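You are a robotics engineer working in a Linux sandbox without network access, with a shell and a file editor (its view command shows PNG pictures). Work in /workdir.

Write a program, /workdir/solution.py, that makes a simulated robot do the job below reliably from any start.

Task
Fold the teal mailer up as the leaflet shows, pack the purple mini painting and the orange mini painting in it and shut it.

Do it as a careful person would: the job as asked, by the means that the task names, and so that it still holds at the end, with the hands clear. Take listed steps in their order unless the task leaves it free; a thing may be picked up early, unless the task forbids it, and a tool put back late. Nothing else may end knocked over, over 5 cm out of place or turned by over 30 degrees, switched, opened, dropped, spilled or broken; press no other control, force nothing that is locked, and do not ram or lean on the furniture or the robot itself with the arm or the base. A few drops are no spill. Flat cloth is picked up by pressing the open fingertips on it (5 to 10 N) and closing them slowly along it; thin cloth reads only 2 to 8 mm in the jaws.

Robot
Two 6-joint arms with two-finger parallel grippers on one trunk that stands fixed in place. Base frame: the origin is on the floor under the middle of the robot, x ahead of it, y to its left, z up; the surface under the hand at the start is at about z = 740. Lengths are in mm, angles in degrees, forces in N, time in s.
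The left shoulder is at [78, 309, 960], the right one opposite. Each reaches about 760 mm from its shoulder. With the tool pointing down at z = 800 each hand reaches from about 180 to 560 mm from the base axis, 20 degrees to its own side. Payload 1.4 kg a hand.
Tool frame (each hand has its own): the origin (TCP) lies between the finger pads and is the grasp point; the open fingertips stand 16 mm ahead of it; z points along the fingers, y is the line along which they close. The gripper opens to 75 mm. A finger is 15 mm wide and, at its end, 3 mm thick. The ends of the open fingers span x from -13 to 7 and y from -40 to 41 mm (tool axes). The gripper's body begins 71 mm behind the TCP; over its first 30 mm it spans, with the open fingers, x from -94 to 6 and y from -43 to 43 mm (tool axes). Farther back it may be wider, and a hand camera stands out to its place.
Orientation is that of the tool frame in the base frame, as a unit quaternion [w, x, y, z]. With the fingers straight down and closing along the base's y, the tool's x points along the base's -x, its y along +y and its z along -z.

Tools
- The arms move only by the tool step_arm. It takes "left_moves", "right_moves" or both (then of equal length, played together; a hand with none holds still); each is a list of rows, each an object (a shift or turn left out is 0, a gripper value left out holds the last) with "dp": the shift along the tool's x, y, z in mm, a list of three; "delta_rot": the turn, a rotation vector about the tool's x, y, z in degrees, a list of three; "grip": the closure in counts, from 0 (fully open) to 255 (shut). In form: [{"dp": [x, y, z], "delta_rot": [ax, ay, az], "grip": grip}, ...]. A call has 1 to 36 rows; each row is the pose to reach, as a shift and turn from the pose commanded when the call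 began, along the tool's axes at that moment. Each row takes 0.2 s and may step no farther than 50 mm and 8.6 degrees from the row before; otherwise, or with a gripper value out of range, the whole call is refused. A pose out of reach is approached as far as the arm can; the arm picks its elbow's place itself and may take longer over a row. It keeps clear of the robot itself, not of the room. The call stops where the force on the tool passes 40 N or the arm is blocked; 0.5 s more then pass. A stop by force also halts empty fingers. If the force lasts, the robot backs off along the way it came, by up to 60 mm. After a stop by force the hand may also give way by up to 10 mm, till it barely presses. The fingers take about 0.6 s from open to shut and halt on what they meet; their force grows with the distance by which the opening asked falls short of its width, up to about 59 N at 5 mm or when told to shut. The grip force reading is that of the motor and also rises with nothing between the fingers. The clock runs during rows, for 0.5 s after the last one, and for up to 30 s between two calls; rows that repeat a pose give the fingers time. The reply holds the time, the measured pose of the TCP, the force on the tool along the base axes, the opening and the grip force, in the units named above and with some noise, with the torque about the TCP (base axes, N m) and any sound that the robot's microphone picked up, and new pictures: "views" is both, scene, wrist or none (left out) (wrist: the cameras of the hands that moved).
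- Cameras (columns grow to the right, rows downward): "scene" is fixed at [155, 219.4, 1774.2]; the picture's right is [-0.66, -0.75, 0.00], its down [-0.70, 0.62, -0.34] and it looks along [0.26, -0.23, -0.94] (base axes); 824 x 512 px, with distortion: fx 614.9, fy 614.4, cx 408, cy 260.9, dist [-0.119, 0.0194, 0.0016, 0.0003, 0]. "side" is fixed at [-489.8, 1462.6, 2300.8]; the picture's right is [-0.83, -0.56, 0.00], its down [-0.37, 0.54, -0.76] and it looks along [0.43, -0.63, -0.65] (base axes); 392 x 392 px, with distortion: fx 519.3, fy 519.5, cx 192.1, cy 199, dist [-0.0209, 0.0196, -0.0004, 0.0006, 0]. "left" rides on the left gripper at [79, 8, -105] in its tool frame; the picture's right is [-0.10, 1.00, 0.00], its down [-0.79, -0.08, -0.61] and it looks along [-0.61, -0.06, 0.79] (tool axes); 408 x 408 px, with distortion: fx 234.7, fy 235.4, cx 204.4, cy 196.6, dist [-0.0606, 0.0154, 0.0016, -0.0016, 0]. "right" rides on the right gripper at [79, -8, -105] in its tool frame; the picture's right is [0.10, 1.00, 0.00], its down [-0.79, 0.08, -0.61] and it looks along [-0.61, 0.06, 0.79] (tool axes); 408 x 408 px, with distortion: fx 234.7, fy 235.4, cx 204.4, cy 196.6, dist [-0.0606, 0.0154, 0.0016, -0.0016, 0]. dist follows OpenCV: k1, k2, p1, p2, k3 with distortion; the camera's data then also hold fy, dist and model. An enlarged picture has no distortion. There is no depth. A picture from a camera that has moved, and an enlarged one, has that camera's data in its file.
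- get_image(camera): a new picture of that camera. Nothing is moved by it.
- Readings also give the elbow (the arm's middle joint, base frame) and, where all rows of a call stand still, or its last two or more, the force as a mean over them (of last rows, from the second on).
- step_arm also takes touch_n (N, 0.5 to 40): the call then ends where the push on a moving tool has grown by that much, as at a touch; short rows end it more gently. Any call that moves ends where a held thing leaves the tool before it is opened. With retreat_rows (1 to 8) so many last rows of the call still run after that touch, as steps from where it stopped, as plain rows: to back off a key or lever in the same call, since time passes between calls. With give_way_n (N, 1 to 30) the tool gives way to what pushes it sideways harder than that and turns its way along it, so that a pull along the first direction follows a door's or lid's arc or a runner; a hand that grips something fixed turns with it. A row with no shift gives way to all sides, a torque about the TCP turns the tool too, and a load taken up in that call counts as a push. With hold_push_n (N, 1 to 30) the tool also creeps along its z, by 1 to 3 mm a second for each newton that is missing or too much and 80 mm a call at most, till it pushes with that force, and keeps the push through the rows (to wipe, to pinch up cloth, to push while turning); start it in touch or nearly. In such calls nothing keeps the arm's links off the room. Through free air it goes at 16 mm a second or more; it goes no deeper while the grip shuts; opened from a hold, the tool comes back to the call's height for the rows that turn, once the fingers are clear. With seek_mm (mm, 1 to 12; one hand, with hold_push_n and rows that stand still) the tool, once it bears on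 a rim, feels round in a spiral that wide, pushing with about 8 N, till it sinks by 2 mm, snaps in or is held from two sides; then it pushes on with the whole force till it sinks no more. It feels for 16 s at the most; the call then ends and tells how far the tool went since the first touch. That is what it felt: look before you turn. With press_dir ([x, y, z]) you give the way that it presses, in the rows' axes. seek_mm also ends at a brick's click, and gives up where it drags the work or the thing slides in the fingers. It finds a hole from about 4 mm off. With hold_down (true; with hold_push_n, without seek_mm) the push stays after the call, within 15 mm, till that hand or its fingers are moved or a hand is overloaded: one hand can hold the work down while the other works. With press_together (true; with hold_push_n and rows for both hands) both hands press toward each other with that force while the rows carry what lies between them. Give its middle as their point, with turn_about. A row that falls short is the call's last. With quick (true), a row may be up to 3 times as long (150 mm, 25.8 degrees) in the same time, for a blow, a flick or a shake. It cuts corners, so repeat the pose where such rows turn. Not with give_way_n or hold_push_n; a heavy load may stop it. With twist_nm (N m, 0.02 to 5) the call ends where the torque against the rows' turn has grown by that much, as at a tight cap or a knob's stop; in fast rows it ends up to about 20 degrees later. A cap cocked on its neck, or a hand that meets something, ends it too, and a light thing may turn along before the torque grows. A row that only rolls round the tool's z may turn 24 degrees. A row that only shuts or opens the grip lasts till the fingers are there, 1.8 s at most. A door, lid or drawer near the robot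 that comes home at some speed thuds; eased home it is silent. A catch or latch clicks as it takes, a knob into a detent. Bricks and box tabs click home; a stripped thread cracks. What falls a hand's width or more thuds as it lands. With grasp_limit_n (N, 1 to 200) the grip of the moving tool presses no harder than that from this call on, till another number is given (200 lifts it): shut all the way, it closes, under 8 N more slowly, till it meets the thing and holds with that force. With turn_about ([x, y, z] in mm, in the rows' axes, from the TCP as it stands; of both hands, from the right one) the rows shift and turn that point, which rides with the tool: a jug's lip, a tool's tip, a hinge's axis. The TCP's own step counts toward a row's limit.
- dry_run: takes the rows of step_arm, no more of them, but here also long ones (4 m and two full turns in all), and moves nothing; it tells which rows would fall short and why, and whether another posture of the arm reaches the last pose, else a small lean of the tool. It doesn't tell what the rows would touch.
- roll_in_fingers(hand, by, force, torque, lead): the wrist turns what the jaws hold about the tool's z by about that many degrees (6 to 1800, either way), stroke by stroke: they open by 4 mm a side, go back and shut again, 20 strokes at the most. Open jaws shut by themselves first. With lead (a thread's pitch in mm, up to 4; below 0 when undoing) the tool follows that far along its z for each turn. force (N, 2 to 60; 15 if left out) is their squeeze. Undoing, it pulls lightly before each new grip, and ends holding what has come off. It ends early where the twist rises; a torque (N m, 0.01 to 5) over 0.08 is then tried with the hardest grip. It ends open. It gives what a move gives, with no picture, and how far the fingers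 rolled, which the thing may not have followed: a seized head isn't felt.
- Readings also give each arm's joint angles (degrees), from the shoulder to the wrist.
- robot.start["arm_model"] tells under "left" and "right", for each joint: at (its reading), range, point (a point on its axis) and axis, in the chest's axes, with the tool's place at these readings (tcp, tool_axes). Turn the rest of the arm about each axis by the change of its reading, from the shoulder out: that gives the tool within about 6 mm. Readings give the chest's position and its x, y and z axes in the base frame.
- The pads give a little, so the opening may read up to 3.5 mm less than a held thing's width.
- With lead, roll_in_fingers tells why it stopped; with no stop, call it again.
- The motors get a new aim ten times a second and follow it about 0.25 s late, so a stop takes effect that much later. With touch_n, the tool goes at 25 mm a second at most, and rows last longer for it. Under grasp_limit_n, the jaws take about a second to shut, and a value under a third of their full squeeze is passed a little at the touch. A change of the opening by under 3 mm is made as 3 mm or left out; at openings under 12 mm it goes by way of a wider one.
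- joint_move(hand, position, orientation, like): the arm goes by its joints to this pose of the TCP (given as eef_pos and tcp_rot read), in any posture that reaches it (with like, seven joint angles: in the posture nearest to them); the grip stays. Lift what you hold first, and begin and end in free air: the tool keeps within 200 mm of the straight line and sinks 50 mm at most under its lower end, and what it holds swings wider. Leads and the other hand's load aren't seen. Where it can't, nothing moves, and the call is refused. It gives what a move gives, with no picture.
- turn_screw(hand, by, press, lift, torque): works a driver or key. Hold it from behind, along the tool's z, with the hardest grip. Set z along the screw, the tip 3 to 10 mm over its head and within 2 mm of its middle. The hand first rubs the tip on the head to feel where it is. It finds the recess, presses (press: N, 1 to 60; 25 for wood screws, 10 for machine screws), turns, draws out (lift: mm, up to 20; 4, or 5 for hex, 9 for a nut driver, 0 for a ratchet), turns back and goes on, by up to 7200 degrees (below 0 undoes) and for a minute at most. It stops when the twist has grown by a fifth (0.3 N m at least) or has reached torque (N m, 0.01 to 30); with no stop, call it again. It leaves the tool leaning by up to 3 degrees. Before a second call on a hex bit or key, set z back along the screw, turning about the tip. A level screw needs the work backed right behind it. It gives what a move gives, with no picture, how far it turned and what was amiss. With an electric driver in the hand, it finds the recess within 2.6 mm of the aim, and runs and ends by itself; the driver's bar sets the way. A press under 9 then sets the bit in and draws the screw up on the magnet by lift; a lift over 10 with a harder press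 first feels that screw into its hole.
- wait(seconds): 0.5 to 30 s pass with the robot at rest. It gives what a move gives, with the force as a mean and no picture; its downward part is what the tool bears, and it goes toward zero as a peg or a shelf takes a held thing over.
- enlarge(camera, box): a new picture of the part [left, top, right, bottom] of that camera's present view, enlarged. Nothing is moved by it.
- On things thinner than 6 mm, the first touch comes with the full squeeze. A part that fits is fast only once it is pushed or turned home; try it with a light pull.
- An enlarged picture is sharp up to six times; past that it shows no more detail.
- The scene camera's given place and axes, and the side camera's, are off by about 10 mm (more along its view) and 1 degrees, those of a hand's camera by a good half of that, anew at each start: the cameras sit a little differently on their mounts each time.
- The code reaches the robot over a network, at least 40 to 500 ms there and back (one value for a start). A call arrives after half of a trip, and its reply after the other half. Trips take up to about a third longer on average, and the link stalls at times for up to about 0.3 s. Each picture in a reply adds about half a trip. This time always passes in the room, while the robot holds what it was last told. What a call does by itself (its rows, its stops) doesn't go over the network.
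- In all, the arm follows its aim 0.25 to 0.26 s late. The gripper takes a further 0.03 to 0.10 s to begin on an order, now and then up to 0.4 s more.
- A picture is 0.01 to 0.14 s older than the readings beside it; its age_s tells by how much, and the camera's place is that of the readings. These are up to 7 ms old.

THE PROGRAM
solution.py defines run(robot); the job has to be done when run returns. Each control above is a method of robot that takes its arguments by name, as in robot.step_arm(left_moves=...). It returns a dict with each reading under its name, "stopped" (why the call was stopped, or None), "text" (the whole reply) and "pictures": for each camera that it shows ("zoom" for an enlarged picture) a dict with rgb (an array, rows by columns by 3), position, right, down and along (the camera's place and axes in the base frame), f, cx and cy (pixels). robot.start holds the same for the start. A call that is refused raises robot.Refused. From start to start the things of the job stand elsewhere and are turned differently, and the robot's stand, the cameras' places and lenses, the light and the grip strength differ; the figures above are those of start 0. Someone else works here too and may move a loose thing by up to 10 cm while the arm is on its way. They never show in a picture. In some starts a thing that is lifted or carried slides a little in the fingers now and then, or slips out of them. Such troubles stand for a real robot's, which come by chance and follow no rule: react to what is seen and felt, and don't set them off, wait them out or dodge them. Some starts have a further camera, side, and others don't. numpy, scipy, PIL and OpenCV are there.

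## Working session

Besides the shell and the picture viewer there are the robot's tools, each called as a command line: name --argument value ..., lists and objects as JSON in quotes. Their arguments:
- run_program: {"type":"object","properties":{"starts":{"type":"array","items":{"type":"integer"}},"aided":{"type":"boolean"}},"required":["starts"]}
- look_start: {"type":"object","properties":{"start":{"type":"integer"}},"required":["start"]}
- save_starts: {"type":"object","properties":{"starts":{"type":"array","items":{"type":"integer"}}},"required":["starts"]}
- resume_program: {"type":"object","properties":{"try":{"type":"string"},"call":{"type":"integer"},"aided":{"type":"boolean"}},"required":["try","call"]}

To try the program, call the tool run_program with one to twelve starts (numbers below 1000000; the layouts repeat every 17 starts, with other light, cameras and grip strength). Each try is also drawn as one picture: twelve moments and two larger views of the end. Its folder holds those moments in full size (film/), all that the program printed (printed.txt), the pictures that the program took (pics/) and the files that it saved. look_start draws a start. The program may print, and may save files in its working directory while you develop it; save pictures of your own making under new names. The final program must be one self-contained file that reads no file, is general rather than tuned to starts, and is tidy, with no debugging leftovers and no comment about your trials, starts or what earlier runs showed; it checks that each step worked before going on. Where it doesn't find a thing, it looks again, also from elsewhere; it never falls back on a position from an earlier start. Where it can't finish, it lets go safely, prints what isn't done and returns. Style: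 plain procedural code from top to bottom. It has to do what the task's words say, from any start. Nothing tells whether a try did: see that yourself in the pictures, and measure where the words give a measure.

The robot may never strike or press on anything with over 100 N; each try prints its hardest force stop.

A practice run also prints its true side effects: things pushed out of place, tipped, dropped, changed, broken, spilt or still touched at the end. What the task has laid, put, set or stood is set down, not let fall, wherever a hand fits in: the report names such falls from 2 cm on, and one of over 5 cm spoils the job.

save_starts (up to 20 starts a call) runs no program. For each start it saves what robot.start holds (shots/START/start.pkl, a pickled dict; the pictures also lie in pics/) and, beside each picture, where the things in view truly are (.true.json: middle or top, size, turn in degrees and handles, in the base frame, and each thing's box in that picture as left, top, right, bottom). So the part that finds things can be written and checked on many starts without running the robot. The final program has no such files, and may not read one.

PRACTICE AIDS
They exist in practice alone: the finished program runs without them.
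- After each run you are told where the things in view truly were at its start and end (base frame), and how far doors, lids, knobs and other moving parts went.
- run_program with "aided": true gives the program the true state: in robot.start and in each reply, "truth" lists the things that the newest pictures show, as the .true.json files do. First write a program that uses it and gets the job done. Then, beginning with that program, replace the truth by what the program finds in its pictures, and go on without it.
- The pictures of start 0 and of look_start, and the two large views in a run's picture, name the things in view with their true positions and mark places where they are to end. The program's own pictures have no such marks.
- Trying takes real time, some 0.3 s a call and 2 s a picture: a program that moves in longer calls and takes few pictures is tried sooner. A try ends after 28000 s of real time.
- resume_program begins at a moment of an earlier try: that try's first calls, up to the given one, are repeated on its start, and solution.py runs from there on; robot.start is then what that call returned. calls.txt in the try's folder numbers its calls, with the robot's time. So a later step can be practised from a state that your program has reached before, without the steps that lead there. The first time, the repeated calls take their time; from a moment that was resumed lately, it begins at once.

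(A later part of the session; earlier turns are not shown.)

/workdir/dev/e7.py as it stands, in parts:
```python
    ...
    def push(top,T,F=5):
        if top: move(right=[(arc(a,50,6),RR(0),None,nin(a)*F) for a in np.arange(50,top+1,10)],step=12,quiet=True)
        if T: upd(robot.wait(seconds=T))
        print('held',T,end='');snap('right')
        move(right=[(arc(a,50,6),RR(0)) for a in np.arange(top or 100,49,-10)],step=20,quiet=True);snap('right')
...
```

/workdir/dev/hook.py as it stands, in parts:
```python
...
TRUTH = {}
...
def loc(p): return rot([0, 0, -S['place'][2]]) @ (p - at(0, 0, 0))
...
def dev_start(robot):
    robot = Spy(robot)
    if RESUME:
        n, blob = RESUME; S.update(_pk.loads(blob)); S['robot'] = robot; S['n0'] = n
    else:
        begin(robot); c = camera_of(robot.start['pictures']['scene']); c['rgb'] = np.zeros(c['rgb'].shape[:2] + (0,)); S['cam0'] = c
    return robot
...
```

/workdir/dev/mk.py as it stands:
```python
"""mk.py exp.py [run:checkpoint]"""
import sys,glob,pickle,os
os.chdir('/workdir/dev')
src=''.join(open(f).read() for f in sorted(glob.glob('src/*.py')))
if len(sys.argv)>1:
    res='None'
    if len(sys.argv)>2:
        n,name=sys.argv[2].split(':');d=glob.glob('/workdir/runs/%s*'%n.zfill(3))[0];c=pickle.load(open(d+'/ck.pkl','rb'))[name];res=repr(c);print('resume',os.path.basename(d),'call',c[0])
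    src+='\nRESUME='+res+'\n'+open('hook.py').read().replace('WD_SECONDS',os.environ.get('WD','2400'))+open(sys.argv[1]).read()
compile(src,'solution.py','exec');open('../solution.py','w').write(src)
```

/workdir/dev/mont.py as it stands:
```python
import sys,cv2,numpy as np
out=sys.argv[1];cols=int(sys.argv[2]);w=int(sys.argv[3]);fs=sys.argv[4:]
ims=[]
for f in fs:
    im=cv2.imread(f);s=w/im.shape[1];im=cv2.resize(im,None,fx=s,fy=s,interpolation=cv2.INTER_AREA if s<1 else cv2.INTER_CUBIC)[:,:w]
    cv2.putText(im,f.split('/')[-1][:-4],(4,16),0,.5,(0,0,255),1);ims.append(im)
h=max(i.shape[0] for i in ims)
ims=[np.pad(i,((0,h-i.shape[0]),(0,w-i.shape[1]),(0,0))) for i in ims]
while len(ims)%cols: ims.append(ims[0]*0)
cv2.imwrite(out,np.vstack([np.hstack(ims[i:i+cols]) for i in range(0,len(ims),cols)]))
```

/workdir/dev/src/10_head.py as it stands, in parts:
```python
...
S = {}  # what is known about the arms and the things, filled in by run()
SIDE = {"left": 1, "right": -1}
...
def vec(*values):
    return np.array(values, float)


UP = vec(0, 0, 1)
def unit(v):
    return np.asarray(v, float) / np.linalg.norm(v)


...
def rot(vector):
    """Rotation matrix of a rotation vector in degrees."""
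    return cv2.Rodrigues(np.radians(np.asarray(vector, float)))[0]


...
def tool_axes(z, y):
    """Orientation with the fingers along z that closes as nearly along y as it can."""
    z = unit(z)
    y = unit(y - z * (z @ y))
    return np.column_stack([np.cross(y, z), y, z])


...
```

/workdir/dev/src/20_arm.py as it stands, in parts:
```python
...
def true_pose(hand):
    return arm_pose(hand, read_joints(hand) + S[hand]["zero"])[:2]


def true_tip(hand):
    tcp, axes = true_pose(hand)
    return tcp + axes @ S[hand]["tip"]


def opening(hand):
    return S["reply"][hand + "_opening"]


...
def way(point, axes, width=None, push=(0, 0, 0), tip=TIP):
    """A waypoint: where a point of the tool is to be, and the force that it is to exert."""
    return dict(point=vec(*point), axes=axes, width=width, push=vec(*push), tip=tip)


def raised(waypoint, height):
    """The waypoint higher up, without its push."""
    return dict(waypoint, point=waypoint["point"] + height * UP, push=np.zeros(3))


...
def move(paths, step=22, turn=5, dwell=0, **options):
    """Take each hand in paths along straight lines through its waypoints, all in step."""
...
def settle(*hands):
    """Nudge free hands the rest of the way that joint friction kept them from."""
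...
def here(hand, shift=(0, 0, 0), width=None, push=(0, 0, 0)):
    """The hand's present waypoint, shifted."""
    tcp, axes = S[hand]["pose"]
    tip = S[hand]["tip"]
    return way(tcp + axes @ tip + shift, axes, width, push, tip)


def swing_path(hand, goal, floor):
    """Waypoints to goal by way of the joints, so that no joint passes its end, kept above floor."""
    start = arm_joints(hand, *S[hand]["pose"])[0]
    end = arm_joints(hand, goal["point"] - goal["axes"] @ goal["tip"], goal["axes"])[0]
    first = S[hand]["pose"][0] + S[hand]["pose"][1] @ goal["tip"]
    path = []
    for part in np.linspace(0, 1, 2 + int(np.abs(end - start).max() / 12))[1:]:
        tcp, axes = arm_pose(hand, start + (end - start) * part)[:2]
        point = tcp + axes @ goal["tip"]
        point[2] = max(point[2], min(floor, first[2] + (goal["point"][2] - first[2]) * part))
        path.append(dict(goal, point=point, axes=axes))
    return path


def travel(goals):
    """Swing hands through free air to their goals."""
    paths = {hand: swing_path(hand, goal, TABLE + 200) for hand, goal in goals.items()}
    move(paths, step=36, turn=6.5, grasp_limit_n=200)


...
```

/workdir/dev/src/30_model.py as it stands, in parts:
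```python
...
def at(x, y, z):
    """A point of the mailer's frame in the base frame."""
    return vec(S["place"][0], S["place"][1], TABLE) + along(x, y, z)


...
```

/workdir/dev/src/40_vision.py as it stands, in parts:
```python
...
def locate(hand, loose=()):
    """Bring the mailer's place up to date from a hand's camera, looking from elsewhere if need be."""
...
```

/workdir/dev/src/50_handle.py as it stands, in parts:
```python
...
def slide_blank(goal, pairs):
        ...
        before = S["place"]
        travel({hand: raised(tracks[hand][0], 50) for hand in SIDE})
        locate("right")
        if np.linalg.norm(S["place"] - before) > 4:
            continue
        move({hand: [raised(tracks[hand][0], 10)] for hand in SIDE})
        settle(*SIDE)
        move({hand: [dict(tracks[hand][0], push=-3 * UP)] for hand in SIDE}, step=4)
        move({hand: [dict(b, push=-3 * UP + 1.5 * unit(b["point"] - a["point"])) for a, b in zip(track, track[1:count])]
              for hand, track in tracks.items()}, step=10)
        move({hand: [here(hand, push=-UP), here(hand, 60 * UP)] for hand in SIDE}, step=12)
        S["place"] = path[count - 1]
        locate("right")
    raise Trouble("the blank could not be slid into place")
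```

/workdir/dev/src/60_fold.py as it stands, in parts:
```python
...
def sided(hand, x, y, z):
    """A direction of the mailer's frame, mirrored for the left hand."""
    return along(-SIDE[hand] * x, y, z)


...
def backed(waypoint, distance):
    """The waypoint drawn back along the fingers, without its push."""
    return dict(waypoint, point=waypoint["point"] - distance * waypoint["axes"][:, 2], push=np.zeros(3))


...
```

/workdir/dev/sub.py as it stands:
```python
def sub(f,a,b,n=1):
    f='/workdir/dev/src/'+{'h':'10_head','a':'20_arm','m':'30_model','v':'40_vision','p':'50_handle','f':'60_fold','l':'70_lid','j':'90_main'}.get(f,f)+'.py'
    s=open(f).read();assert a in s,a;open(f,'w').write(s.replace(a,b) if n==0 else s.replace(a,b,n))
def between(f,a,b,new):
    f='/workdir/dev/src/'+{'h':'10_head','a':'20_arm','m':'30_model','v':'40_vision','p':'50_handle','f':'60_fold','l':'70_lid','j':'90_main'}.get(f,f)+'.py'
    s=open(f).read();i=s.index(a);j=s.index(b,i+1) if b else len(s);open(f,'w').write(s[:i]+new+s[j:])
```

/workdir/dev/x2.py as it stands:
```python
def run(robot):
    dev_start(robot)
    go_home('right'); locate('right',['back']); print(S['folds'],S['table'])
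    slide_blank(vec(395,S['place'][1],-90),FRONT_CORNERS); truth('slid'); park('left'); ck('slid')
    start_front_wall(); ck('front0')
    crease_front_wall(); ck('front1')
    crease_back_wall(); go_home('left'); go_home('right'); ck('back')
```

View /tmp/m.png

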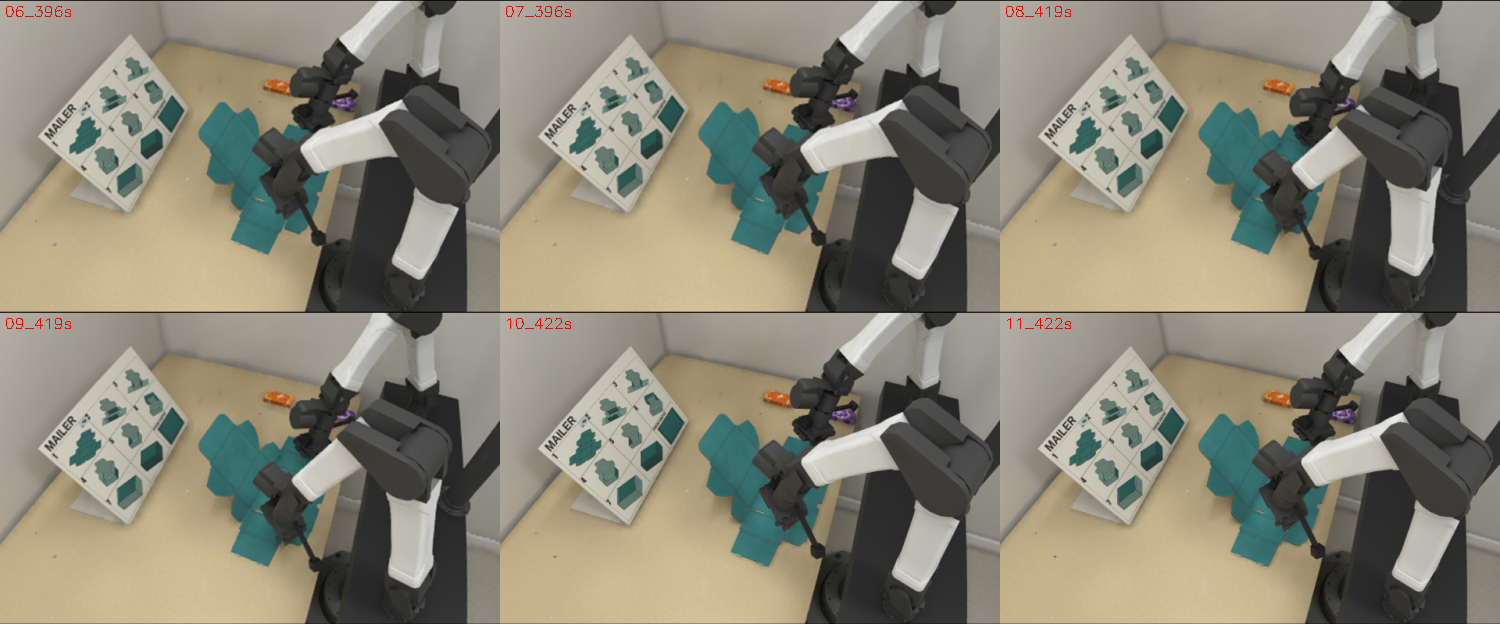

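```bash
cd /workdir/dev; python3 - <<'E'
from sub import *
sub('p','''        move({hand: [dict(b, push=-3 * UP + 1.5 * unit(b["point"] - a["point"])) for a, b in zip(track, track[1:count])]
              for hand, track in tracks.items()}, step=10)
''','''        for track in tracks.values():
            for a, b in zip(track, track[1:]):
                b["push"] = 3 * (unit(b["point"] - a["point"]) - UP)
        move({hand: track[1:count] for hand, track in tracks.items()}, step=10)
        catch_up({hand: track[count - 1]["point"] + track[count - 1]["push"] * (1, 1, 0) for hand, track in tracks.items()}, (1, 1, 0))
''')
sub('p','''move({hand: [here(hand, push=-UP), here(hand, 60 * UP)] for hand in SIDE}, step=12)''','''move({hand: [eased(hand), raised(eased(hand), 60)] for hand in SIDE}, step=12)''')
sub('a','def swing_path(','''def eased(hand):
    """A waypoint where the hand has truly got to, with no push."""
    return dict(here(hand), point=true_tip(hand))


def catch_up(points, share=(1, 1, 1), most=25):
    """Aim farther and farther beyond given points, till fingertips that are held back get there."""
    for _ in range(4):
        lags = {hand: (point - true_tip(hand)) * share for hand, point in points.items()}
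        if max(map(np.linalg.norm, lags.values())) < 1.5:
            return
        paths = {hand: [here(hand, .8 * lag, push=S[hand]["push"])] for hand, lag in lags.items()}
        if max(np.linalg.norm(paths[hand][0]["point"] - point) for hand, point in points.items()) > most:
            return
        move(paths, step=4)


def swing_path(''')
E
python3 mk.py x2.py 38:back1
```

```text
resume 038_start11 call 209
```

resume_program --try "038_start11" --call 209 --aided true

```text
start 11: the program ran to its end; ended at 546 s after 107 calls; force stops 0; side effects: none; picture: runs/041_start11/film.png
truly, at the start (base frame, mm): teal mailer middle [405.0, 61.0, 741.0], turned -70.0 degrees; purple mini painting middle [314.0, -186.0, 749.0], turned -115.0 degrees; teal mailer inside top [409.0, 62.0, 743.0], turned -70.0 degrees; orange mini painting middle [477.0, -279.0, 749.0], turned 2.0 degrees; teal mailer left front ear middle [285.0, 134.0, 741.0], turned to -0.0 degrees (shut 90.0, open 0.0); teal mailer front wall middle [323.0, 30.0, 741.0], turned to 0.0 degrees (shut 90.0, open 0.0); teal mailer left outer wall middle [363.0, 173.0, 741.0], turned to -0.0 degrees (shut 90.0, open 0.0); teal mailer left wall top middle [351.0, 206.0, 741.0], turned to 0.0 degrees (shut 90.0, open 0.0); teal mailer right front ear middle [362.0, -72.0, 741.0], turned to -0.0 degrees (shut 90.0, open 0.0); teal mailer left inner wall middle [339.0, 238.0, 741.0], turned to 0.0 degrees (shut 90.0, open 0.0); teal mailer right inner wall middle [471.0, -117.0, 741.0], turned to 0.0 degrees (shut 90.0, open 0.0); teal mailer left back ear middle [448.0, 194.0, 741.0], turned to 0.0 degrees (shut 90.0, open 0.0); teal mailer right wall top middle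 [459.0, -84.0, 741.0], turned to 0.0 degrees (shut 90.0, open 0.0); teal mailer back wall middle [488.0, 91.0, 741.0], turned to -0.0 degrees (shut 90.0, open 0.0); teal mailer right outer wall middle [447.0, -52.0, 741.0], turned to -0.0 degrees (shut 90.0, open 0.0); teal mailer right back ear middle [524.0, -12.0, 741.0], turned to 0.0 degrees (shut 90.0, open 0.0)
truly, at the end (base frame, mm): teal mailer middle [387.0, 64.0, 741.0], turned -108.0 degrees; purple mini painting middle [278.0, -337.0, 749.0], turned 179.0 degrees; teal mailer inside top [391.0, 63.0, 743.0], turned -108.0 degrees; orange mini painting middle [498.0, -341.0, 749.0], turned -1.0 degrees; teal mailer right front ear middle [271.0, -13.0, 743.0], turned to 2.6 degrees (shut 90.0, open 0.0); teal mailer right lid wing middle [416.0, -50.0, 860.0], turned to -2.2 degrees (shut 90.0, open 0.0); teal mailer left front ear middle [338.0, 196.0, 742.0], turned to -0.0 degrees (shut 90.0, open 0.0); teal mailer left lid wing middle [483.0, 137.0, 860.0], turned to -18.3 degrees (shut 90.0, open 0.0); teal mailer right inner wall middle [329.0, -115.0, 743.0], turned to 1.2 degrees (shut 90.0, open 0.0); teal mailer right wall top middle [339.0, -83.0, 742.0], turned to 1.2 degrees (shut 90.0, open 0.0); teal mailer left inner wall middle [445.0, 244.0, 742.0], turned to -0.0 degrees (shut 90.0, open 0.0); teal mailer left wall top middle [435.0, 212.0, 742.0], turned to 0.1 degrees (shut 90.0, open 0.0); teal mailer right outer wall middle [350.0, -50.0, 742.0], turned to 0.0 degrees (shut 90.0, open 0.0); teal mailer left outer wall middle [424.0, 179.0, 742.0], turned to 0.0 degrees (shut 90.0, open 0.0); teal mailer right back ear middle [410.0, -58.0, 772.0], turned to -1.2 degrees (shut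 90.0, open 0.0); teal mailer left back ear middle [480.0, 150.0, 771.0], turned to -6.5 degrees (shut 90.0, open 0.0)
truly, parts that move: teal mailer left front ear turns from 90 (shut) to 0 (open) degrees: -0 at the start, -0 to 2.1 on the way, -0 at the end; teal mailer front wall turns from 90 (shut) to 0 (open) degrees: 0 at the start, 0 to 5.8 on the way, 0.2 at the end; teal mailer left outer wall turns from 90 (shut) to 0 (open) degrees: -0 at the start, -0 to 2.3 on the way, 0 at the end; teal mailer left wall top turns from 90 (shut) to 0 (open) degrees: 0 at the start, 0 to 0.1 on the way, 0.1 at the end; teal mailer right front ear turns from 90 (shut) to 0 (open) degrees: -0 at the start, -0 to 4.3 on the way, 2.6 at the end; teal mailer left inner wall turns from 90 (shut) to 0 (open) degrees: 0 at the start, 0 to 0 on the way, -0 at the end; teal mailer right inner wall turns from 90 (shut) to 0 (open) degrees: 0 at the start, 0 to 1.2 on the way, 1.2 at the end; teal mailer left back ear turns from 90 (shut) to 0 (open) degrees: 0 at the start, -19.5 to 0.1 on the way, -6.5 at the end
{'right back ear': np.float64(17.7591625655764), 'back': np.float64(51.03790879768735)} {'near': np.float64(225.0), 'far': np.float64(750.0), 'right': np.float64(-490.0)}
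  T360 slid box [390.0, 41.0, 742.0] -91.0 0 BW=47 RBE=18 RLW=-5
== ck slid 225 t363
   t375 r [ 62.2 -63.    4.3] e[ 0.2 -1.7  1.4] o57.5/6.2
   t392 r [ 60.9 -55.9   4.2] e[-1.1 -0.9  1.2] o54.0/0.1
  T392 pinch box [389.0, 42.0, 741.0] -91.0 0 BW=43 RBE=18 RLW=-5
  T402 front box [389.0, 41.0, 741.0] -91.0 0 BW=43 RBE=18 RLW=-5
== ck front0 244 t402
   t429 r [  85.  -111.6    1.9] e[ 13.  -10.9  -3.1] o74.8/0.1
  T429 in box [390.0, 70.0, 741.0] -107.0 0 BW=44 RBE=18 RFE=1 RLW=-5
[19:F3.1 e11,-13,-8][19:F4.7 e11,-12,-6][19:F6.1 e11,-12,-5][28:F2.8 e-4,16,21][37:F0.6 e-5,17,15][46:F0.0 e0,5,5][55:F0.0 e2,-0,-0][64:F0.0 e-1,2,3][73:F0.0 e-1,2,2][82:F0.0 e-0,-0,2][92:F0.1 e-1,-0,1][101:F0.2 e-0,-1,-0][110:F0.1 e1,0,-1][119:F0.0 e2,1,-1][128:F0.0 e1,-0,-0][137:F0.0 e1,-1,-1][146:F0.0 e-0,-1,-1]   t458 r [ 58.1 -18.   32.8] e[ 0.1 -0.1 -0.8] o75.1/0.0 l [-42.1  36.8   6.5] e[-17.1   6.8   3.5] o0.0/36.8
  T458 held box [390.0, 71.0, 741.0] -107.0 0 BW=44 FW=1 RBE=18 RFE=3 RLW=-5
  T468 rest box [390.0, 66.0, 741.0] -107.0 0 BW=44 FW=1 RBE=18 RFE=3 RLW=-5
== ck front1 281 t468
   t494 r [104.7 140.   51.1] e[ 0.7 -1.4  0.4] o0.0/39.5
  T494 in box [390.0, 66.0, 742.0] -107.0 0 BW=44 RBE=18 RFE=3 RLW=-5
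[48:F0.7 e1,-4,-2][57:F0.3 e3,-5,-4][67:F0.3 e3,-3,-7][76:F0.2 e2,-2,-5][85:F0.8 e0,5,-3][94:F0.9 e-0,1,-0][104:F1.5 e-1,4,1][113:F1.9 e-1,3,2][122:F1.7 e5,-1,-1][131:F1.8 e-0,1,1][141:F2.5 e2,4,3][150:F3.9 e3,5,7][150:F4.7 e4,3,4][150:F4.9 e3,1,1]   t523 r [ 61.3 -32.2  58.5] e[ 3.3  0.6 -0.3] o0.0/39.0 l [-107.3  -68.9    4.6] e[-1.8  1.5  1.6] o0.0/36.5
  T523 held box [389.0, 66.0, 742.0] -107.0 0 BW=145 FW=5 LBE=-20 LLW=-37 L=14 RBE=-20 RFE=3 RLW=-2 TF=-1
  T534 rest box [387.0, 64.0, 741.0] -108.0 0 BW=144 LBE=-6 LLW=-18 L=14 RBE=-1 RFE=3 RIW=1 RLW=-2 RWTp=1 TF=-1
== ck back 316 t546
```

```bash
cd /workdir/runs/041_start11; ls . pics film | tr '\n' ' '; python3 ../../dev/mont.py /tmp/m.png 3 500 z01.png $(ls pics/*zoom.png | sed -n '2p') film/0[2-5]*
```

```text
.: calls.txt ck.pkl film film.png pics printed.txt solution.py z01.png  film: 00_335s.png 01_355s.png 02_375s.png 03_375s.png 04_395s.png 05_420s.png 06_443s.png 07_467s.png 08_494s.png 09_494s.png 10_523s.png 11_546s.png  pics: 251_zoom.json 251_zoom.png 254_right.json 254_right.png 256_right.json 256_right.png 267_right.json 267_right.png 270_right.json 270_right.png 277_zoom.json 277_zoom.png 281_zoom.json 281_zoom.png 288_right.json 288_right.png 289_zoom.json 289_zoom.png 303_zoom.json 303_zoom.png 323_zoom.json 323_zoom.png 329_zoom.json 329_zoom.png 336_right.json 336_right.png 340_zoom.json 340_zoom.png 357_zoom.json 357_zoom.png 362_zoom.json 362_zoom.png 
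```

View /tmp/m.png

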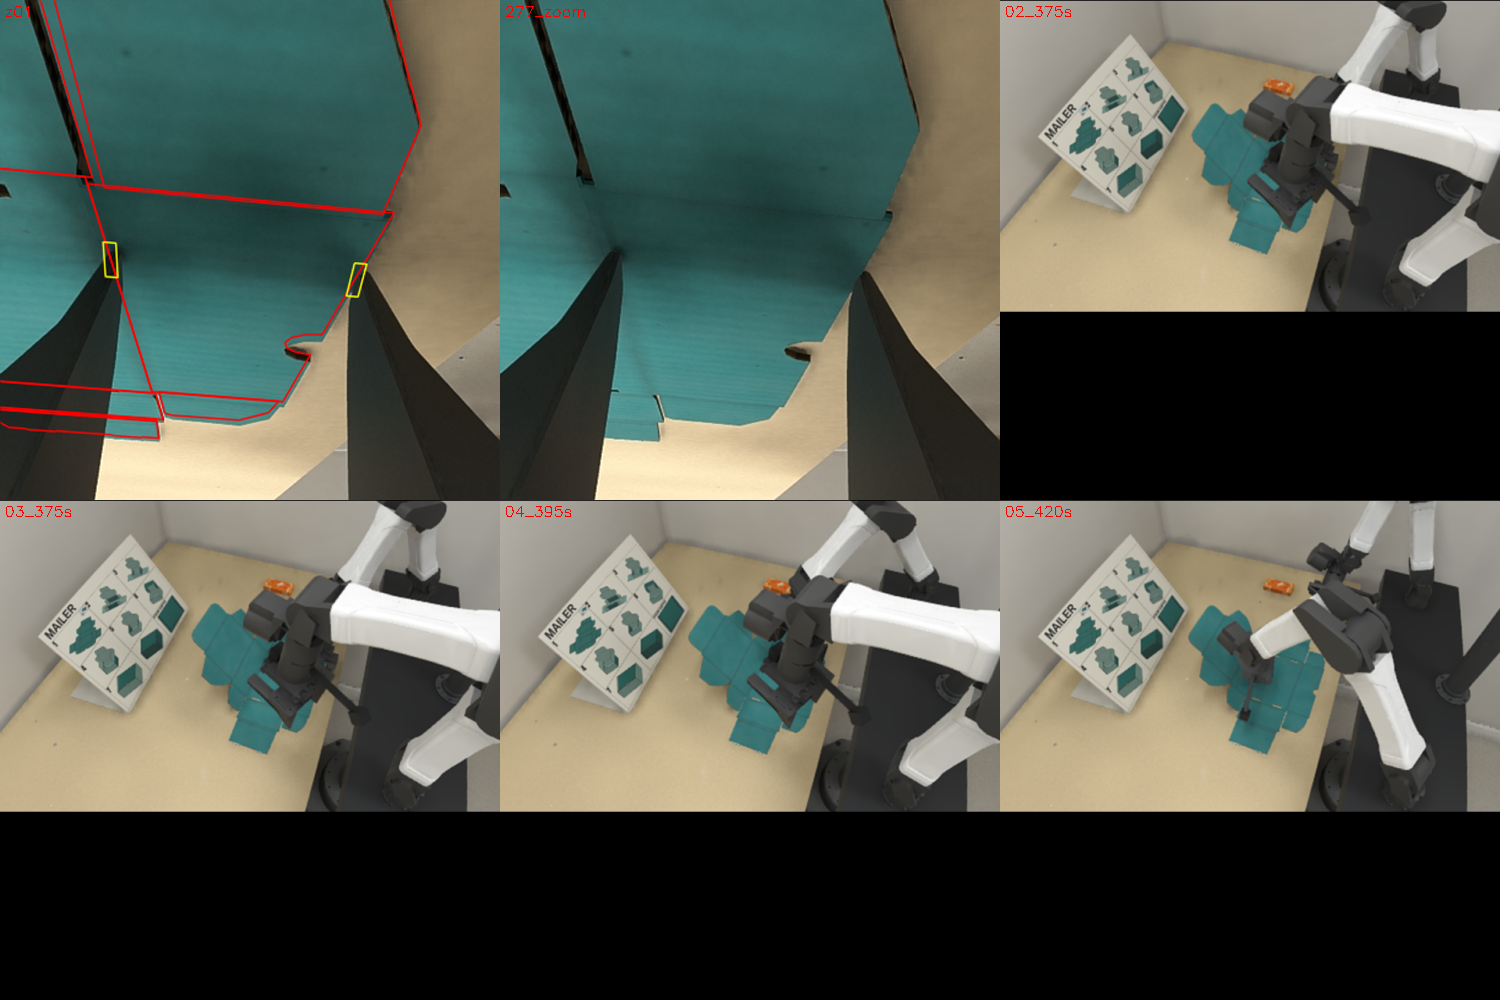

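```bash
cd /workdir/dev; cat > x3.py <<'E'
def pinch_t(hand, crease, edge, outward, sense, tilt, press=14, limit=9, inset=1.5, squeeze=9, top=20, end=-1):
    print('PINCH', dict(tilt=tilt,press=press,limit=limit,inset=inset,squeeze=squeeze,end=end))
    width = np.linalg.norm(vec(*edge) - vec(*crease)) + inset - 1.5
    line = unit(sided(hand, *(vec(*edge) - vec(*crease)), 0))
    hinge = np.cross(sided(hand, *outward, 0), UP)
    sense *= -SIDE[hand]
    def grip(turn, jaws, press, share=0.0, height=0.0):
        axes = rot(hinge * turn) @ tool_axes(-UP, sense * line) @ rot([0, -tilt, 0])
        inner = vec(2 + np.clip(tilt / 4, -4, 4), -sense * max(jaws, width) / 2, 16)
        offset = vec(0, sense * share * width, 0)
        point = at(0, 0, 3 + height) + sided(hand, *crease, 0) - inset * line + axes @ offset
        return way(point, axes, jaws, -press * UP, inner + offset)
    def show(tag):
        S['robot'].enlarge(camera=hand, box=[104,60,304,260]); p,R=true_pose(hand); o=opening(hand)/2
        a,b=(loc(p+R@vec(7,g*sense*o,16)) for g in (-1,1))
        print(f"  {tag}: in{a[1:]} out{b[1:]} o{opening(hand):.1f}/{S['reply'][hand+'_grip_force']:.1f} FW={TRUTH['front wall']['now']:.1f}")
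    travel({hand: grip(-4, width + 6, 0, .35, 30)})
    locate(hand)
    move({hand: [grip(-4, width + 6, 0, .35, 8)]})
    settle(hand)
    move({hand: [grip(-4, width + 6, 0, .35), grip(-4, width + 6, press, .35)]}, step=3); show('down')
    move({hand: [grip(-4, width - 2, press, .35)]}, grasp_limit_n=limit); show('touch')
    move({hand: [grip(-3, width - 2, press, .2), grip(end, width - squeeze, press, .1)]}, turn=.5); show('shut')
    for t in (3,8,14,top):
        move({hand: [grip(t, width - squeeze, press)]}, turn=2); show(t)
        if opening(hand)<width-squeeze+.5: break
    move({hand: [grip(0, width - squeeze, press)]}, turn=3)
    move({hand: [grip(0, width + 6, 8), grip(0, width + 6, 0, height=3)]}, grasp_limit_n=200)
    move({hand: [backed(here(hand), 30)]}, step=10)
def run(robot):
    dev_start(robot)
    a=("right", (62, -56.5), (62, -119.3), (0, -1), 1)
    pinch_t(*a,30,top=16)
    pinch_t(*a,30,press=18,limit=7,inset=3.5,squeeze=14,top=16)
    pinch_t(*a,15,top=16)
E
python3 mk.py x3.py 41:slid
```

```text
resume 041_start11 call 225
```

resume_program --try "041_start11" --call 225 --aided true

```text
start 11: the program ran to its end; ended at 434 s after 56 calls; force stops 0; side effects: none; picture: runs/042_start11/film.png
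truly, at the start (base frame, mm): teal mailer middle [405.0, 61.0, 741.0], turned -70.0 degrees; purple mini painting middle [314.0, -186.0, 749.0], turned -115.0 degrees; teal mailer inside top [409.0, 62.0, 743.0], turned -70.0 degrees; orange mini painting middle [477.0, -279.0, 749.0], turned 2.0 degrees; teal mailer left front ear middle [285.0, 134.0, 741.0], turned to -0.0 degrees (shut 90.0, open 0.0); teal mailer front wall middle [323.0, 30.0, 741.0], turned to 0.0 degrees (shut 90.0, open 0.0); teal mailer left outer wall middle [363.0, 173.0, 741.0], turned to -0.0 degrees (shut 90.0, open 0.0); teal mailer left wall top middle [351.0, 206.0, 741.0], turned to 0.0 degrees (shut 90.0, open 0.0); teal mailer right front ear middle [362.0, -72.0, 741.0], turned to -0.0 degrees (shut 90.0, open 0.0); teal mailer left inner wall middle [339.0, 238.0, 741.0], turned to 0.0 degrees (shut 90.0, open 0.0); teal mailer right inner wall middle [471.0, -117.0, 741.0], turned to 0.0 degrees (shut 90.0, open 0.0); teal mailer left back ear middle [448.0, 194.0, 741.0], turned to 0.0 degrees (shut 90.0, open 0.0); teal mailer right wall top middle [459.0, -84.0, 741.0], turned to 0.0 degrees (shut 90.0, open 0.0); teal mailer back wall middle [488.0, 91.0, 741.0], turned to -0.0 degrees (shut 90.0, open 0.0); teal mailer right outer wall middle [447.0, -52.0, 741.0], turned to -0.0 degrees (shut 90.0, open 0.0); teal mailer right back ear middle [524.0, -12.0, 741.0], turned to 0.0 degrees (shut 90.0, open 0.0)
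truly, at the end (base frame, mm): teal mailer middle [388.0, 42.0, 742.0], turned -91.0 degrees; purple mini painting middle [278.0, -337.0, 749.0], turned 179.0 degrees; teal mailer inside top [392.0, 42.0, 743.0], turned -91.0 degrees; orange mini painting middle [498.0, -341.0, 749.0], turned -1.0 degrees; teal mailer right front ear middle [299.0, -66.0, 742.0], turned to 0.2 degrees (shut 90.0, open 0.0); teal mailer front wall middle [300.0, 44.0, 742.0], turned to -0.0 degrees (shut 90.0, open 0.0); teal mailer right outer wall middle [385.0, -78.0, 742.0], turned to 0.1 degrees (shut 90.0, open 0.0); teal mailer right wall top middle [384.0, -113.0, 742.0], turned to 0.1 degrees (shut 90.0, open 0.0); teal mailer right inner wall middle [383.0, -147.0, 742.0], turned to 0.0 degrees (shut 90.0, open 0.0); teal mailer right back ear middle [457.0, -69.0, 769.0], turned to 18.4 degrees (shut 90.0, open 0.0); teal mailer left front ear middle [304.0, 154.0, 742.0], turned to 0.1 degrees (shut 90.0, open 0.0); teal mailer back wall middle [467.0, 40.0, 764.0], turned to 46.0 degrees (shut 90.0, open 0.0); teal mailer left outer wall middle [391.0, 162.0, 742.0], turned to 0.0 degrees (shut 90.0, open 0.0); teal mailer right lid wing middle [526.0, -62.0, 825.0], turned to -4.8 degrees (shut 90.0, open 0.0); teal mailer lid middle [526.0, 38.0, 826.0], turned to 0.1 degrees (shut 90.0, open 0.0); teal mailer left wall top middle [392.0, 197.0, 742.0], turned to 0.1 degrees (shut 90.0, open 0.0)
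truly, parts that move: teal mailer left front ear turns from 90 (shut) to 0 (open) degrees: -0 at the start, -0 to 0.2 on the way, 0.1 at the end; teal mailer front wall turns from 90 (shut) to 0 (open) degrees: 0 at the start, 0 to 9.8 on the way, -0 at the end; teal mailer left outer wall turns from 90 (shut) to 0 (open) degrees: -0 at the start, -0 to -0 on the way, 0 at the end; teal mailer left wall top turns from 90 (shut) to 0 (open) degrees: 0 at the start, 0 to 0.1 on the way, 0.1 at the end; teal mailer right front ear turns from 90 (shut) to 0 (open) degrees: -0 at the start, -0 to 0.2 on the way, 0.2 at the end; teal mailer left inner wall turns from 90 (shut) to 0 (open) degrees: 0 at the start, 0 to 0 on the way, -0 at the end; teal mailer right inner wall turns from 90 (shut) to 0 (open) degrees: 0 at the start, 0 to 0 on the way, 0 at the end; teal mailer left back ear turns from 90 (shut) to 0 (open) degrees: 0 at the start, 0 to 0.1 on the way, 0.1 at the end
PINCH {'tilt': 30, 'press': 14, 'limit': 9, 'inset': 1.5, 'squeeze': 9, 'end': -1}
  down: in[-51.1   6.8] out[-119.5    2. ] o68.6/0.1 FW=0.0
  touch: in[-57.8   4.2] out[-119.9    1.9] o62.1/0.2 FW=0.0
  shut: in[-58.6   3.7] out[-116.7    3.5] o58.1/6.7 FW=1.4
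  3: in[-59.    4.2] out[-117.     7.8] o58.1/6.5 FW=5.0
  8: in[-59.2   4.6] out[-112.6   12.5] o54.0/0.0 FW=0.0
PINCH {'tilt': 30, 'press': 18, 'limit': 7, 'inset': 3.5, 'squeeze': 14, 'end': -1}
  down: in[-53.1   2.6] out[-124.6   -1.1] o71.6/0.1 FW=0.0
  touch: in[-57.6   4. ] out[-121.2    1.8] o63.7/5.7 FW=0.0
  shut: in[-57.2   3.6] out[-117.7    3.3] o60.5/4.8 FW=1.3
  3: in[-57.7   3.6] out[-118.     7.9] o60.5/4.9 FW=5.5
  8: in[-60.6   3.4] out[-109.5   10.8] o49.4/0.3 FW=0.0
PINCH {'tilt': 15, 'press': 14, 'limit': 9, 'inset': 1.5, 'squeeze': 9, 'end': -1}
  down: in[-56.1   6.6] out[-123.5    2.8] o67.5/0.1 FW=0.0
  touch: in[-61.5   4.7] out[-122.5    2.5] o61.0/0.1 FW=0.0
  shut: in[-61.9   4.4] out[-117.5    3.7] o55.6/11.7 FW=0.9
  3: in[-62.1   5.1] out[-117.6    8.1] o55.6/11.8 FW=4.7
  8: in[-62.1   5.6] out[-117.1   13.6] o55.6/11.9 FW=9.8
  14: in[-62.8   4.9] out[-114.    18.2] o52.9/0.1 FW=0.0
```

```bash
cd /workdir/runs; grep -h "front wall turns" */printed.txt 2>/dev/null | head -3; for d in 0[0-3]*; do if grep -q "FW=[1-9][0-9]\|front wall.*[3-9][0-9]\." $d/printed.txt 2>/dev/null; then echo $d; fi; done; cd ../dev; grep -n "grasp_limit" e*.py lib0.py | cut -c1-220 | head -30
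```

```text
002_start0
018_start0
021_start0
022_start0
023_start0
024_start0
025_start0
e8.py:13:        r=move(left=(C,R(-2),255,(0,0,-Fz)),grasp_limit_n=g,quiet=True)
e8.py:18:        move(left=(C,R(-2),0,(0,0,-1)),quiet=True,grasp_limit_n=200)
lib0.py:151:    mv(h,[(M+A(0,0,40),R(-6),gc(w0)),(M+A(0,0,10),R(-6))],quiet=True,grasp_limit_n=200);settle(h)
lib0.py:157:    mv(h,(C,R(3),gc(width-9),(0,0,-Fz)),grasp_limit_n=8);print(gs(h))
lib0.py:163:    move(**{h:[(P(*pts[h])+A(0,0,50),R[h],255),(P(*pts[h])+A(0,0,8),R[h])] for h in SIDE},quiet=True,grasp_limit_n=200)
```

```bash
cd /workdir/dev; sed -n 144,160p lib0.py; for r in 018 021; do cut -c1-200 ../runs/${r}_start0/printed.txt | head -24; echo; done; tail -25 ../runs/021_start0/solution.py | cut -c1-220
```

```text
def gs(h): return '%.1f/%.1f'%(G.r[h+'_opening'],G.r[h+'_grip_force'])
def mv(h,w,**k): return move(**{h:w},**k)
def pinch(h,C,o,s,width,Fz=12):
    """C: point of the crease on the table, o: outward, s: +1 if tool y points outward"""
    R=lambda a:tool(lean(o,-a),s*o)
    w0=min(75,width+12);retip(h,2,0,16)
    M=C+o*(width+4-w0/2)+A(0,0,1.5)
    mv(h,[(M+A(0,0,40),R(-6),gc(w0)),(M+A(0,0,10),R(-6))],quiet=True,grasp_limit_n=200);settle(h)
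    mv(h,(M,R(-6),None,(0,0,-Fz*.7)),step=3)
    n=5
    mv(h,[(M,R(-6+8*(i+1)/n),gc(w0+(width-4.5-w0)*(i+1)/n),(0,0,-Fz)) for i in range(n)],turn=.9);print(gs(h))
    w=G.r[h+'_opening'];retip(h,2,-s*(w/2+1.5),16)
    C=tipof(h,G.des[h])
    mv(h,(C,R(3),gc(width-9),(0,0,-Fz)),grasp_limit_n=8);print(gs(h))
    return C
def drag(pl,pr,centre,yaw,Fz=4):
    pts={'left':A(*pl,3),'right':A(*pr,3)}
t9 l [-31.4 -45.7  12.5] e[3.6 1.3 1.5] F[-0.4  0.3 -1.3] o75
t10 l [-33.  -49.5   2.5] e[ 2.  -2.5 -0.5] F[-0.4  0.4 -2.6] o75
   box [412.0, 61.0, 741.0] -79.0 0 
   box [412.0, 61.0, 741.0] -79.0 0 
t13 l [-32.6 -50.8   1.3] e[ 2.4 -3.8 -1.7] F[ -0.4   0.6 -13.9] o75
t20 l [-33.1 -52.6   1.4] e[ 1.9 -5.6 -1.6] F[ -0.4   0.9 -14. ] o58
58.5 6.9
   box [413.0, 61.0, 742.0] -79.0 0 FW=1
   box [413.0, 61.0, 742.0] -79.0 0 FW=1
t22 l [-34.  -51.9   1.3] e[ 1.  -4.9 -1.7] F[ -0.6   0.8 -15.2] o58
58.5 6.6 [ 0.6 -0.  -0.2]
   box [413.0, 61.0, 742.0] -79.0 0 FW=4
t24 l [-34.1 -51.8   1.2] e[ 0.9 -4.8 -1.8] F[ -0.5   0.6 -14.4] o58
58.5 6.8 [ 0.7 -0.1 -0.1]
   box [413.0, 61.0, 742.0] -79.0 0 FW=6
t25 l [-34.  -51.4   0.8] e[ 1.  -4.4 -2.2] F[ -0.6   0.5 -15. ] o58
58.2 6.4 [ 0.4  0.2 -0.1]
   box [413.0, 61.0, 742.0] -79.0 0 FW=10
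t27 l [-34.  -50.9   0.3] e[ 1.  -3.9 -2.7] F[ -0.3   0.4 -13.5] o58
58.2 6.4 [0.6 0.  0. ]
   box [413.0, 61.0, 741.0] -79.0 0 FW=16
t29 l [-34.4 -50.7  -0.6] e[ 0.6 -3.7 -3.6] F[ -0.2   0.3 -13.2] o58
58.2 6.2 [0.4 0.3 0.1]
   box [413.0, 61.0, 741.0] -79.0 0 FW=22

t8 l [-35.1 -85.7  11.5] e[-0.1  0.2 -0. ] F[ 0.1 -0.   0.2] o75
t10 l [-34.5 -88.    3.2] e[ 0.5 -2.1  1.7] F[ 0.   0.4 -8.7] o75
t13 l [-34.9 -89.7   2.4] e[ 0.1 -3.8  0.9] F[ -0.5   0.5 -14.2] o60
59.8/11.0
t14 l [-34.8 -58.8   1.5] e[ 0.2 -4.3  1.1] F[ -0.3   0.8 -13.9] o60
59.8/11.1
t15 l [-35.1 -58.1   1.5] e[-0.1 -3.6  1.1] F[ -0.3   0.4 -12.8] o60
   box [413.0, 61.0, 741.0] -79.0 0 FW=14
59.8/11.0
t18 l [-34.  -57.    2.1] e[ 1.  -2.4  1.7] F[-0.3  0.4 -5.8] o55
   box [413.0, 60.0, 742.0] -79.0 0 
54.9/0.1
t21 l [-12.6 -90.7   2.8] e[-3.9 11.6  2.4] F[ 1.1 -1.8 -5.3] o55
   box [396.0, 46.0, 741.0] -75.0 0 
54.9/0.5
[-29.2 -70.2   2.8]

    move(left=(C,R(12),None,(0,0,-4)));snap(h);print(gs(h))
    o=rv([0,0,-45])@A(0,-1,0);C=A(310,50,C[2])
    move(left=(C,R(12),None,(0,0,-4)),step=10,turn=4);snap(h);print(gs(h))
    anchor();o=V(0,-1,0)
    print(loc(tipof(h)))
    if G.T['front wall']['now']<5: return
    move(left=(C,R(12),None,(0,0,-10)))
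    for a in (40,55):
        move(left=(C,R(a),None,(0,0,-10)));snap(h)
    move(left=(C,R(25),None,(0,0,-10)));snap(h)
    retip(h,2,68/2+1.5,16)
    move(left=(C,R(25),24,(0,0,-10)),step=10,grasp_limit_n=200);snap(h)
    move(left=(C,R(-30),24,(0,0,-10)));snap(h)
    for w in (50,40,30,20,10):
        retip(h,2,w/2+1.5,16)
        move(left=(C,R(-30),gc(w),(0,0,-10)));snap(h);print(gs(h))
    retip(h,2,3,16)
    move(left=(C,R(-30),255,(0,0,-8)),grasp_limit_n=25,hold=3);snap(h);print(gs(h))
    for top in (0,20,35,50):
        for a in np.linspace(top-30,top,3)[1:]:
            move(left=(C,R(a),255,(0,0,-8)),quiet=True);print(a,vr(G.des[h][1].T@meas(h)[1]),G.r['left_ft_torque'],gs(h));snap(h)
        move(left=(C,R(top-25),None,(0,0,-8)),quiet=True)
        move(left=(C,R(top-25),180,(0,0,-3)),hold=2,quiet=True);snap(h)
        move(left=(C,R(top-25),255,(0,0,-8)),hold=3,quiet=True)
    look(P(0,-50,0))
```

```bash
cd /workdir/dev; python3 - <<'E'
s=open('x3.py').read()
s=s[:s.index('    pinch_t(*a,30,top=16)')]+'''    pinch_t(*a,0,inset=3,top=18)
    pinch_t(*a,8,inset=4,top=18,press=16)
    pinch_t(*a,30,inset=5,top=18,press=20,limit=14)
    pinch_t(*a,20,inset=4,top=18,press=16,end=2)
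'''
open('x3.py','w').write(s)
E
python3 mk.py x3.py 41:slid
```

```text
resume 041_start11 call 225
```

resume_program --try "041_start11" --call 225 --aided true

```text
start 11: the program ran to its end; ended at 470 s after 87 calls; force stops 0; side effects: none; picture: runs/043_start11/film.png
truly, at the start (base frame, mm): teal mailer middle [405.0, 61.0, 741.0], turned -70.0 degrees; purple mini painting middle [314.0, -186.0, 749.0], turned -115.0 degrees; teal mailer inside top [409.0, 62.0, 743.0], turned -70.0 degrees; orange mini painting middle [477.0, -279.0, 749.0], turned 2.0 degrees; teal mailer left front ear middle [285.0, 134.0, 741.0], turned to -0.0 degrees (shut 90.0, open 0.0); teal mailer front wall middle [323.0, 30.0, 741.0], turned to 0.0 degrees (shut 90.0, open 0.0); teal mailer left outer wall middle [363.0, 173.0, 741.0], turned to -0.0 degrees (shut 90.0, open 0.0); teal mailer left wall top middle [351.0, 206.0, 741.0], turned to 0.0 degrees (shut 90.0, open 0.0); teal mailer right front ear middle [362.0, -72.0, 741.0], turned to -0.0 degrees (shut 90.0, open 0.0); teal mailer left inner wall middle [339.0, 238.0, 741.0], turned to 0.0 degrees (shut 90.0, open 0.0); teal mailer right inner wall middle [471.0, -117.0, 741.0], turned to 0.0 degrees (shut 90.0, open 0.0); teal mailer left back ear middle [448.0, 194.0, 741.0], turned to 0.0 degrees (shut 90.0, open 0.0); teal mailer right wall top middle [459.0, -84.0, 741.0], turned to 0.0 degrees (shut 90.0, open 0.0); teal mailer back wall middle [488.0, 91.0, 741.0], turned to -0.0 degrees (shut 90.0, open 0.0); teal mailer right outer wall middle [447.0, -52.0, 741.0], turned to -0.0 degrees (shut 90.0, open 0.0); teal mailer right back ear middle [524.0, -12.0, 741.0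], turned to 0.0 degrees (shut 90.0, open 0.0)
truly, at the end (base frame, mm): teal mailer middle [387.0, 42.0, 741.0], turned -92.0 degrees; purple mini painting middle [278.0, -337.0, 749.0], turned 179.0 degrees; teal mailer inside top [391.0, 42.0, 743.0], turned -92.0 degrees; orange mini painting middle [498.0, -341.0, 749.0], turned -1.0 degrees; teal mailer right front ear middle [297.0, -65.0, 742.0], turned to 0.2 degrees (shut 90.0, open 0.0); teal mailer front wall middle [300.0, 45.0, 742.0], turned to 0.0 degrees (shut 90.0, open 0.0); teal mailer right outer wall middle [383.0, -78.0, 742.0], turned to 0.1 degrees (shut 90.0, open 0.0); teal mailer right wall top middle [382.0, -113.0, 742.0], turned to 0.1 degrees (shut 90.0, open 0.0); teal mailer right inner wall middle [381.0, -147.0, 742.0], turned to 0.0 degrees (shut 90.0, open 0.0); teal mailer right back ear middle [456.0, -69.0, 769.0], turned to 18.3 degrees (shut 90.0, open 0.0); teal mailer back wall middle [466.0, 39.0, 764.0], turned to 45.7 degrees (shut 90.0, open 0.0); teal mailer left front ear middle [304.0, 154.0, 742.0], turned to 0.1 degrees (shut 90.0, open 0.0); teal mailer left outer wall middle [391.0, 162.0, 742.0], turned to 0.1 degrees (shut 90.0, open 0.0); teal mailer right lid wing middle [524.0, -63.0, 825.0], turned to -4.8 degrees (shut 90.0, open 0.0); teal mailer lid middle [526.0, 37.0, 826.0], turned to 0.1 degrees (shut 90.0, open 0.0); teal mailer left wall top middle [392.0, 197.0, 742.0], turned to 0.1 degrees (shut 90.0, open 0.0)
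truly, parts that move: teal mailer left front ear turns from 90 (shut) to 0 (open) degrees: -0 at the start, -0 to 0.2 on the way, 0.1 at the end; teal mailer front wall turns from 90 (shut) to 0 (open) degrees: 0 at the start, 0 to 14.9 on the way, 0 at the end; teal mailer left outer wall turns from 90 (shut) to 0 (open) degrees: -0 at the start, -0 to 0.2 on the way, 0.1 at the end; teal mailer left wall top turns from 90 (shut) to 0 (open) degrees: 0 at the start, 0 to 0.1 on the way, 0.1 at the end; teal mailer right front ear turns from 90 (shut) to 0 (open) degrees: -0 at the start, -0 to 0.2 on the way, 0.2 at the end; teal mailer left inner wall turns from 90 (shut) to 0 (open) degrees: 0 at the start, 0 to 0 on the way, -0 at the end; teal mailer right inner wall turns from 90 (shut) to 0 (open) degrees: 0 at the start, 0 to 0 on the way, 0 at the end; teal mailer left back ear turns from 90 (shut) to 0 (open) degrees: 0 at the start, 0 to 0.1 on the way, 0.1 at the end
PINCH {'tilt': 0, 'press': 14, 'limit': 9, 'inset': 3, 'squeeze': 9, 'end': -1}
  down: in[-56.    7.3] out[-125.6    3.2] o69.7/0.1 FW=0.0
  touch: in[-61.9   4.9] out[-125.5    3.1] o63.7/1.7 FW=0.0
  shut: in[-62.3   5.1] out[-118.4    4.2] o56.2/7.5 FW=0.6
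  3: in[-62.2   5.7] out[-118.3    9. ] o56.2/7.2 FW=4.7
  8: in[-62.1   6.5] out[-117.7   14.4] o56.2/7.2 FW=9.4
  14: in[-62.   7.] out[-116.5   20.7] o56.2/7.2 FW=14.9
  18: in[-62.9   6.4] out[-114.2   24.1] o54.3/0.1 FW=0.0
PINCH {'tilt': 8, 'press': 16, 'limit': 9, 'inset': 4, 'squeeze': 9, 'end': -1}
  down: in[-52.5   7.9] out[-122.6    3.1] o70.2/0.1 FW=0.0
  touch: in[-59.    5.5] out[-122.5    2.9] o63.5/0.1 FW=0.0
  shut: in[-59.4   4.9] out[-117.2    4. ] o57.8/13.3 FW=0.0
  3: in[-59.7   5.3] out[-117.4    8.6] o57.8/13.7 FW=4.0
  8: in[-59.6   5.6] out[-116.8   13.9] o57.8/13.2 FW=8.9
  14: in[-60.6   5.6] out[-113.6   19.5] o54.8/0.1 FW=0.0
PINCH {'tilt': 30, 'press': 20, 'limit': 14, 'inset': 5, 'squeeze': 9, 'end': -1}
  down: in[-56.1   0.5] out[-126.7   -1.9] o70.7/0.0 FW=0.0
  touch: in[-60.1   0.2] out[-126.8   -1.6] o66.7/3.6 FW=0.0
  shut: in[-59.7   0.5] out[-119.4    0.8] o59.7/12.4 FW=1.5
  3: in[-59.7   0.9] out[-119.3    5.4] o59.7/12.7 FW=5.4
  8: in[-59.7   2.9] out[-117.9   12.1] o58.9/9.0 FW=10.0
  14: in[-60.    4.6] out[-114.7   19.4] o56.7/0.0 FW=0.0
PINCH {'tilt': 20, 'press': 16, 'limit': 9, 'inset': 4, 'squeeze': 9, 'end': 2}
  down: in[-50.3   8. ] out[-121.9    2.6] o71.8/0.1 FW=0.0
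  touch: in[-57.3   5.1] out[-122.     2.4] o64.8/0.2 FW=0.0
  shut: in[-58.5   4.6] out[-117.6    6.6] o59.1/9.4 FW=3.5
  3: in[-58.5   4.8] out[-117.5    8. ] o59.1/9.5 FW=4.6
  8: in[-58.2   5. ] out[-116.7   13.3] o59.1/8.3 FW=9.5
  14: in[-58.5   5.2] out[-113.7   19.4] o57.0/0.0 FW=0.0
  18: in[-58.3   5.3] out[-112.1   23.2] o56.7/0.1 FW=0.0
```

```bash
cd /workdir/dev; cat > x3.py <<'E'
def pinch_t(hand, crease, edge, outward, sense, tilt, press=20, limit=8, limit2=11, extra=1.5, top=34, both=-2, steps=(3,10,18,26)):
    print('PINCH', dict(tilt=tilt,press=press,limit=limit,limit2=limit2,extra=extra))
    width = np.linalg.norm(vec(*edge) - vec(*crease)) + extra
    line = unit(sided(hand, *(vec(*edge) - vec(*crease)), 0))
    hinge = np.cross(sided(hand, *outward, 0), UP)
    sense *= -SIDE[hand]
    def grip(turn, jaws, press, share, height=0.0, out=0.0):
        axes = rot(hinge * turn) @ tool_axes(-UP, sense * line) @ rot([0, -tilt, 0])
        inner = vec(2 + np.clip(tilt / 4, -4, 4), -sense * width / 2, 16)
        offset = vec(0, sense * share * width, 0)
        return way(pivot + height * UP + out * line + axes @ offset, axes, jaws, -press * UP, inner + offset)
    def show(tag):
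        S['robot'].enlarge(camera=hand, box=[104,60,304,260]); p,R=true_pose(hand); o=opening(hand)/2
        a,b=(loc(p+R@vec(7,g*sense*o,16)) for g in (-1,1))
        print(f"  {tag}: in{a[1:]} out{b[1:]} jaw{np.degrees(np.arctan2(b[2]-a[2],a[1]-b[1])):.1f} o{opening(hand):.1f}/{S['reply'][hand+'_grip_force']:.1f} FW={TRUTH['front wall']['now']:.1f}")
    pivot = at(0, 0, 3) + sided(hand, *edge, 0) - width * line
    travel({hand: grip(-5, width, 0, 1, 30, 6)})
    locate(hand)
    pivot = at(0, 0, 3) + sided(hand, *edge, 0) - width * line
    move({hand: [grip(-5, width, 0, 1, 9, 6)]})
    settle(hand)
    move({hand: [grip(-5, width, 0, 1, 3, 6), grip(-5, width, 2, 1, 2, 6)]}, step=3)
    move({hand: [grip(-5, width, 2, 1, 2, -2)]}, step=2)
    catch_up({hand: grip(-5, width, 2, 1, 2, -2)['point']}, (1,1,0)); show('edge')
    pivot += (true_tip(hand) - grip(-5, width, 2, 1)['point']) * (1, 1, 0)
    move({hand: [grip(both, width, 3, .6), grip(both, width, press, .4)]}, step=3, turn=1); show('down')
    move({hand: [grip(both, width - 12, press, .4)]}, grasp_limit_n=limit); show('touch')
    move({hand: [grip(both + 1.5, width - 12, press, 0)]}, turn=.2); show('shut')
    move({hand: [grip(1, width - 12, press, 0)]}, turn=.5, grasp_limit_n=limit2)
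    for t in steps+(top,):
        move({hand: [grip(t, width - 12, press, 0)]}, turn=2); show(t)
        if opening(hand)<width-11.5: break
    move({hand: [grip(0, width - 12, press, 0)]}, turn=3)
    move({hand: [grip(0, width + 6, 8, 0), grip(0, width + 6, 0, 0, height=3)]}, grasp_limit_n=200)
    move({hand: [backed(here(hand), 30)]}, step=10)
def run(robot):
    dev_start(robot)
    a=("right", (62, -56.5), (62, -119.3), (0, -1), 1)
    pinch_t(*a,20,top=20,steps=(8,14))
    pinch_t(*a,0,top=34)
E
python3 mk.py x3.py 41:slid
```

```text
resume 041_start11 call 225
```

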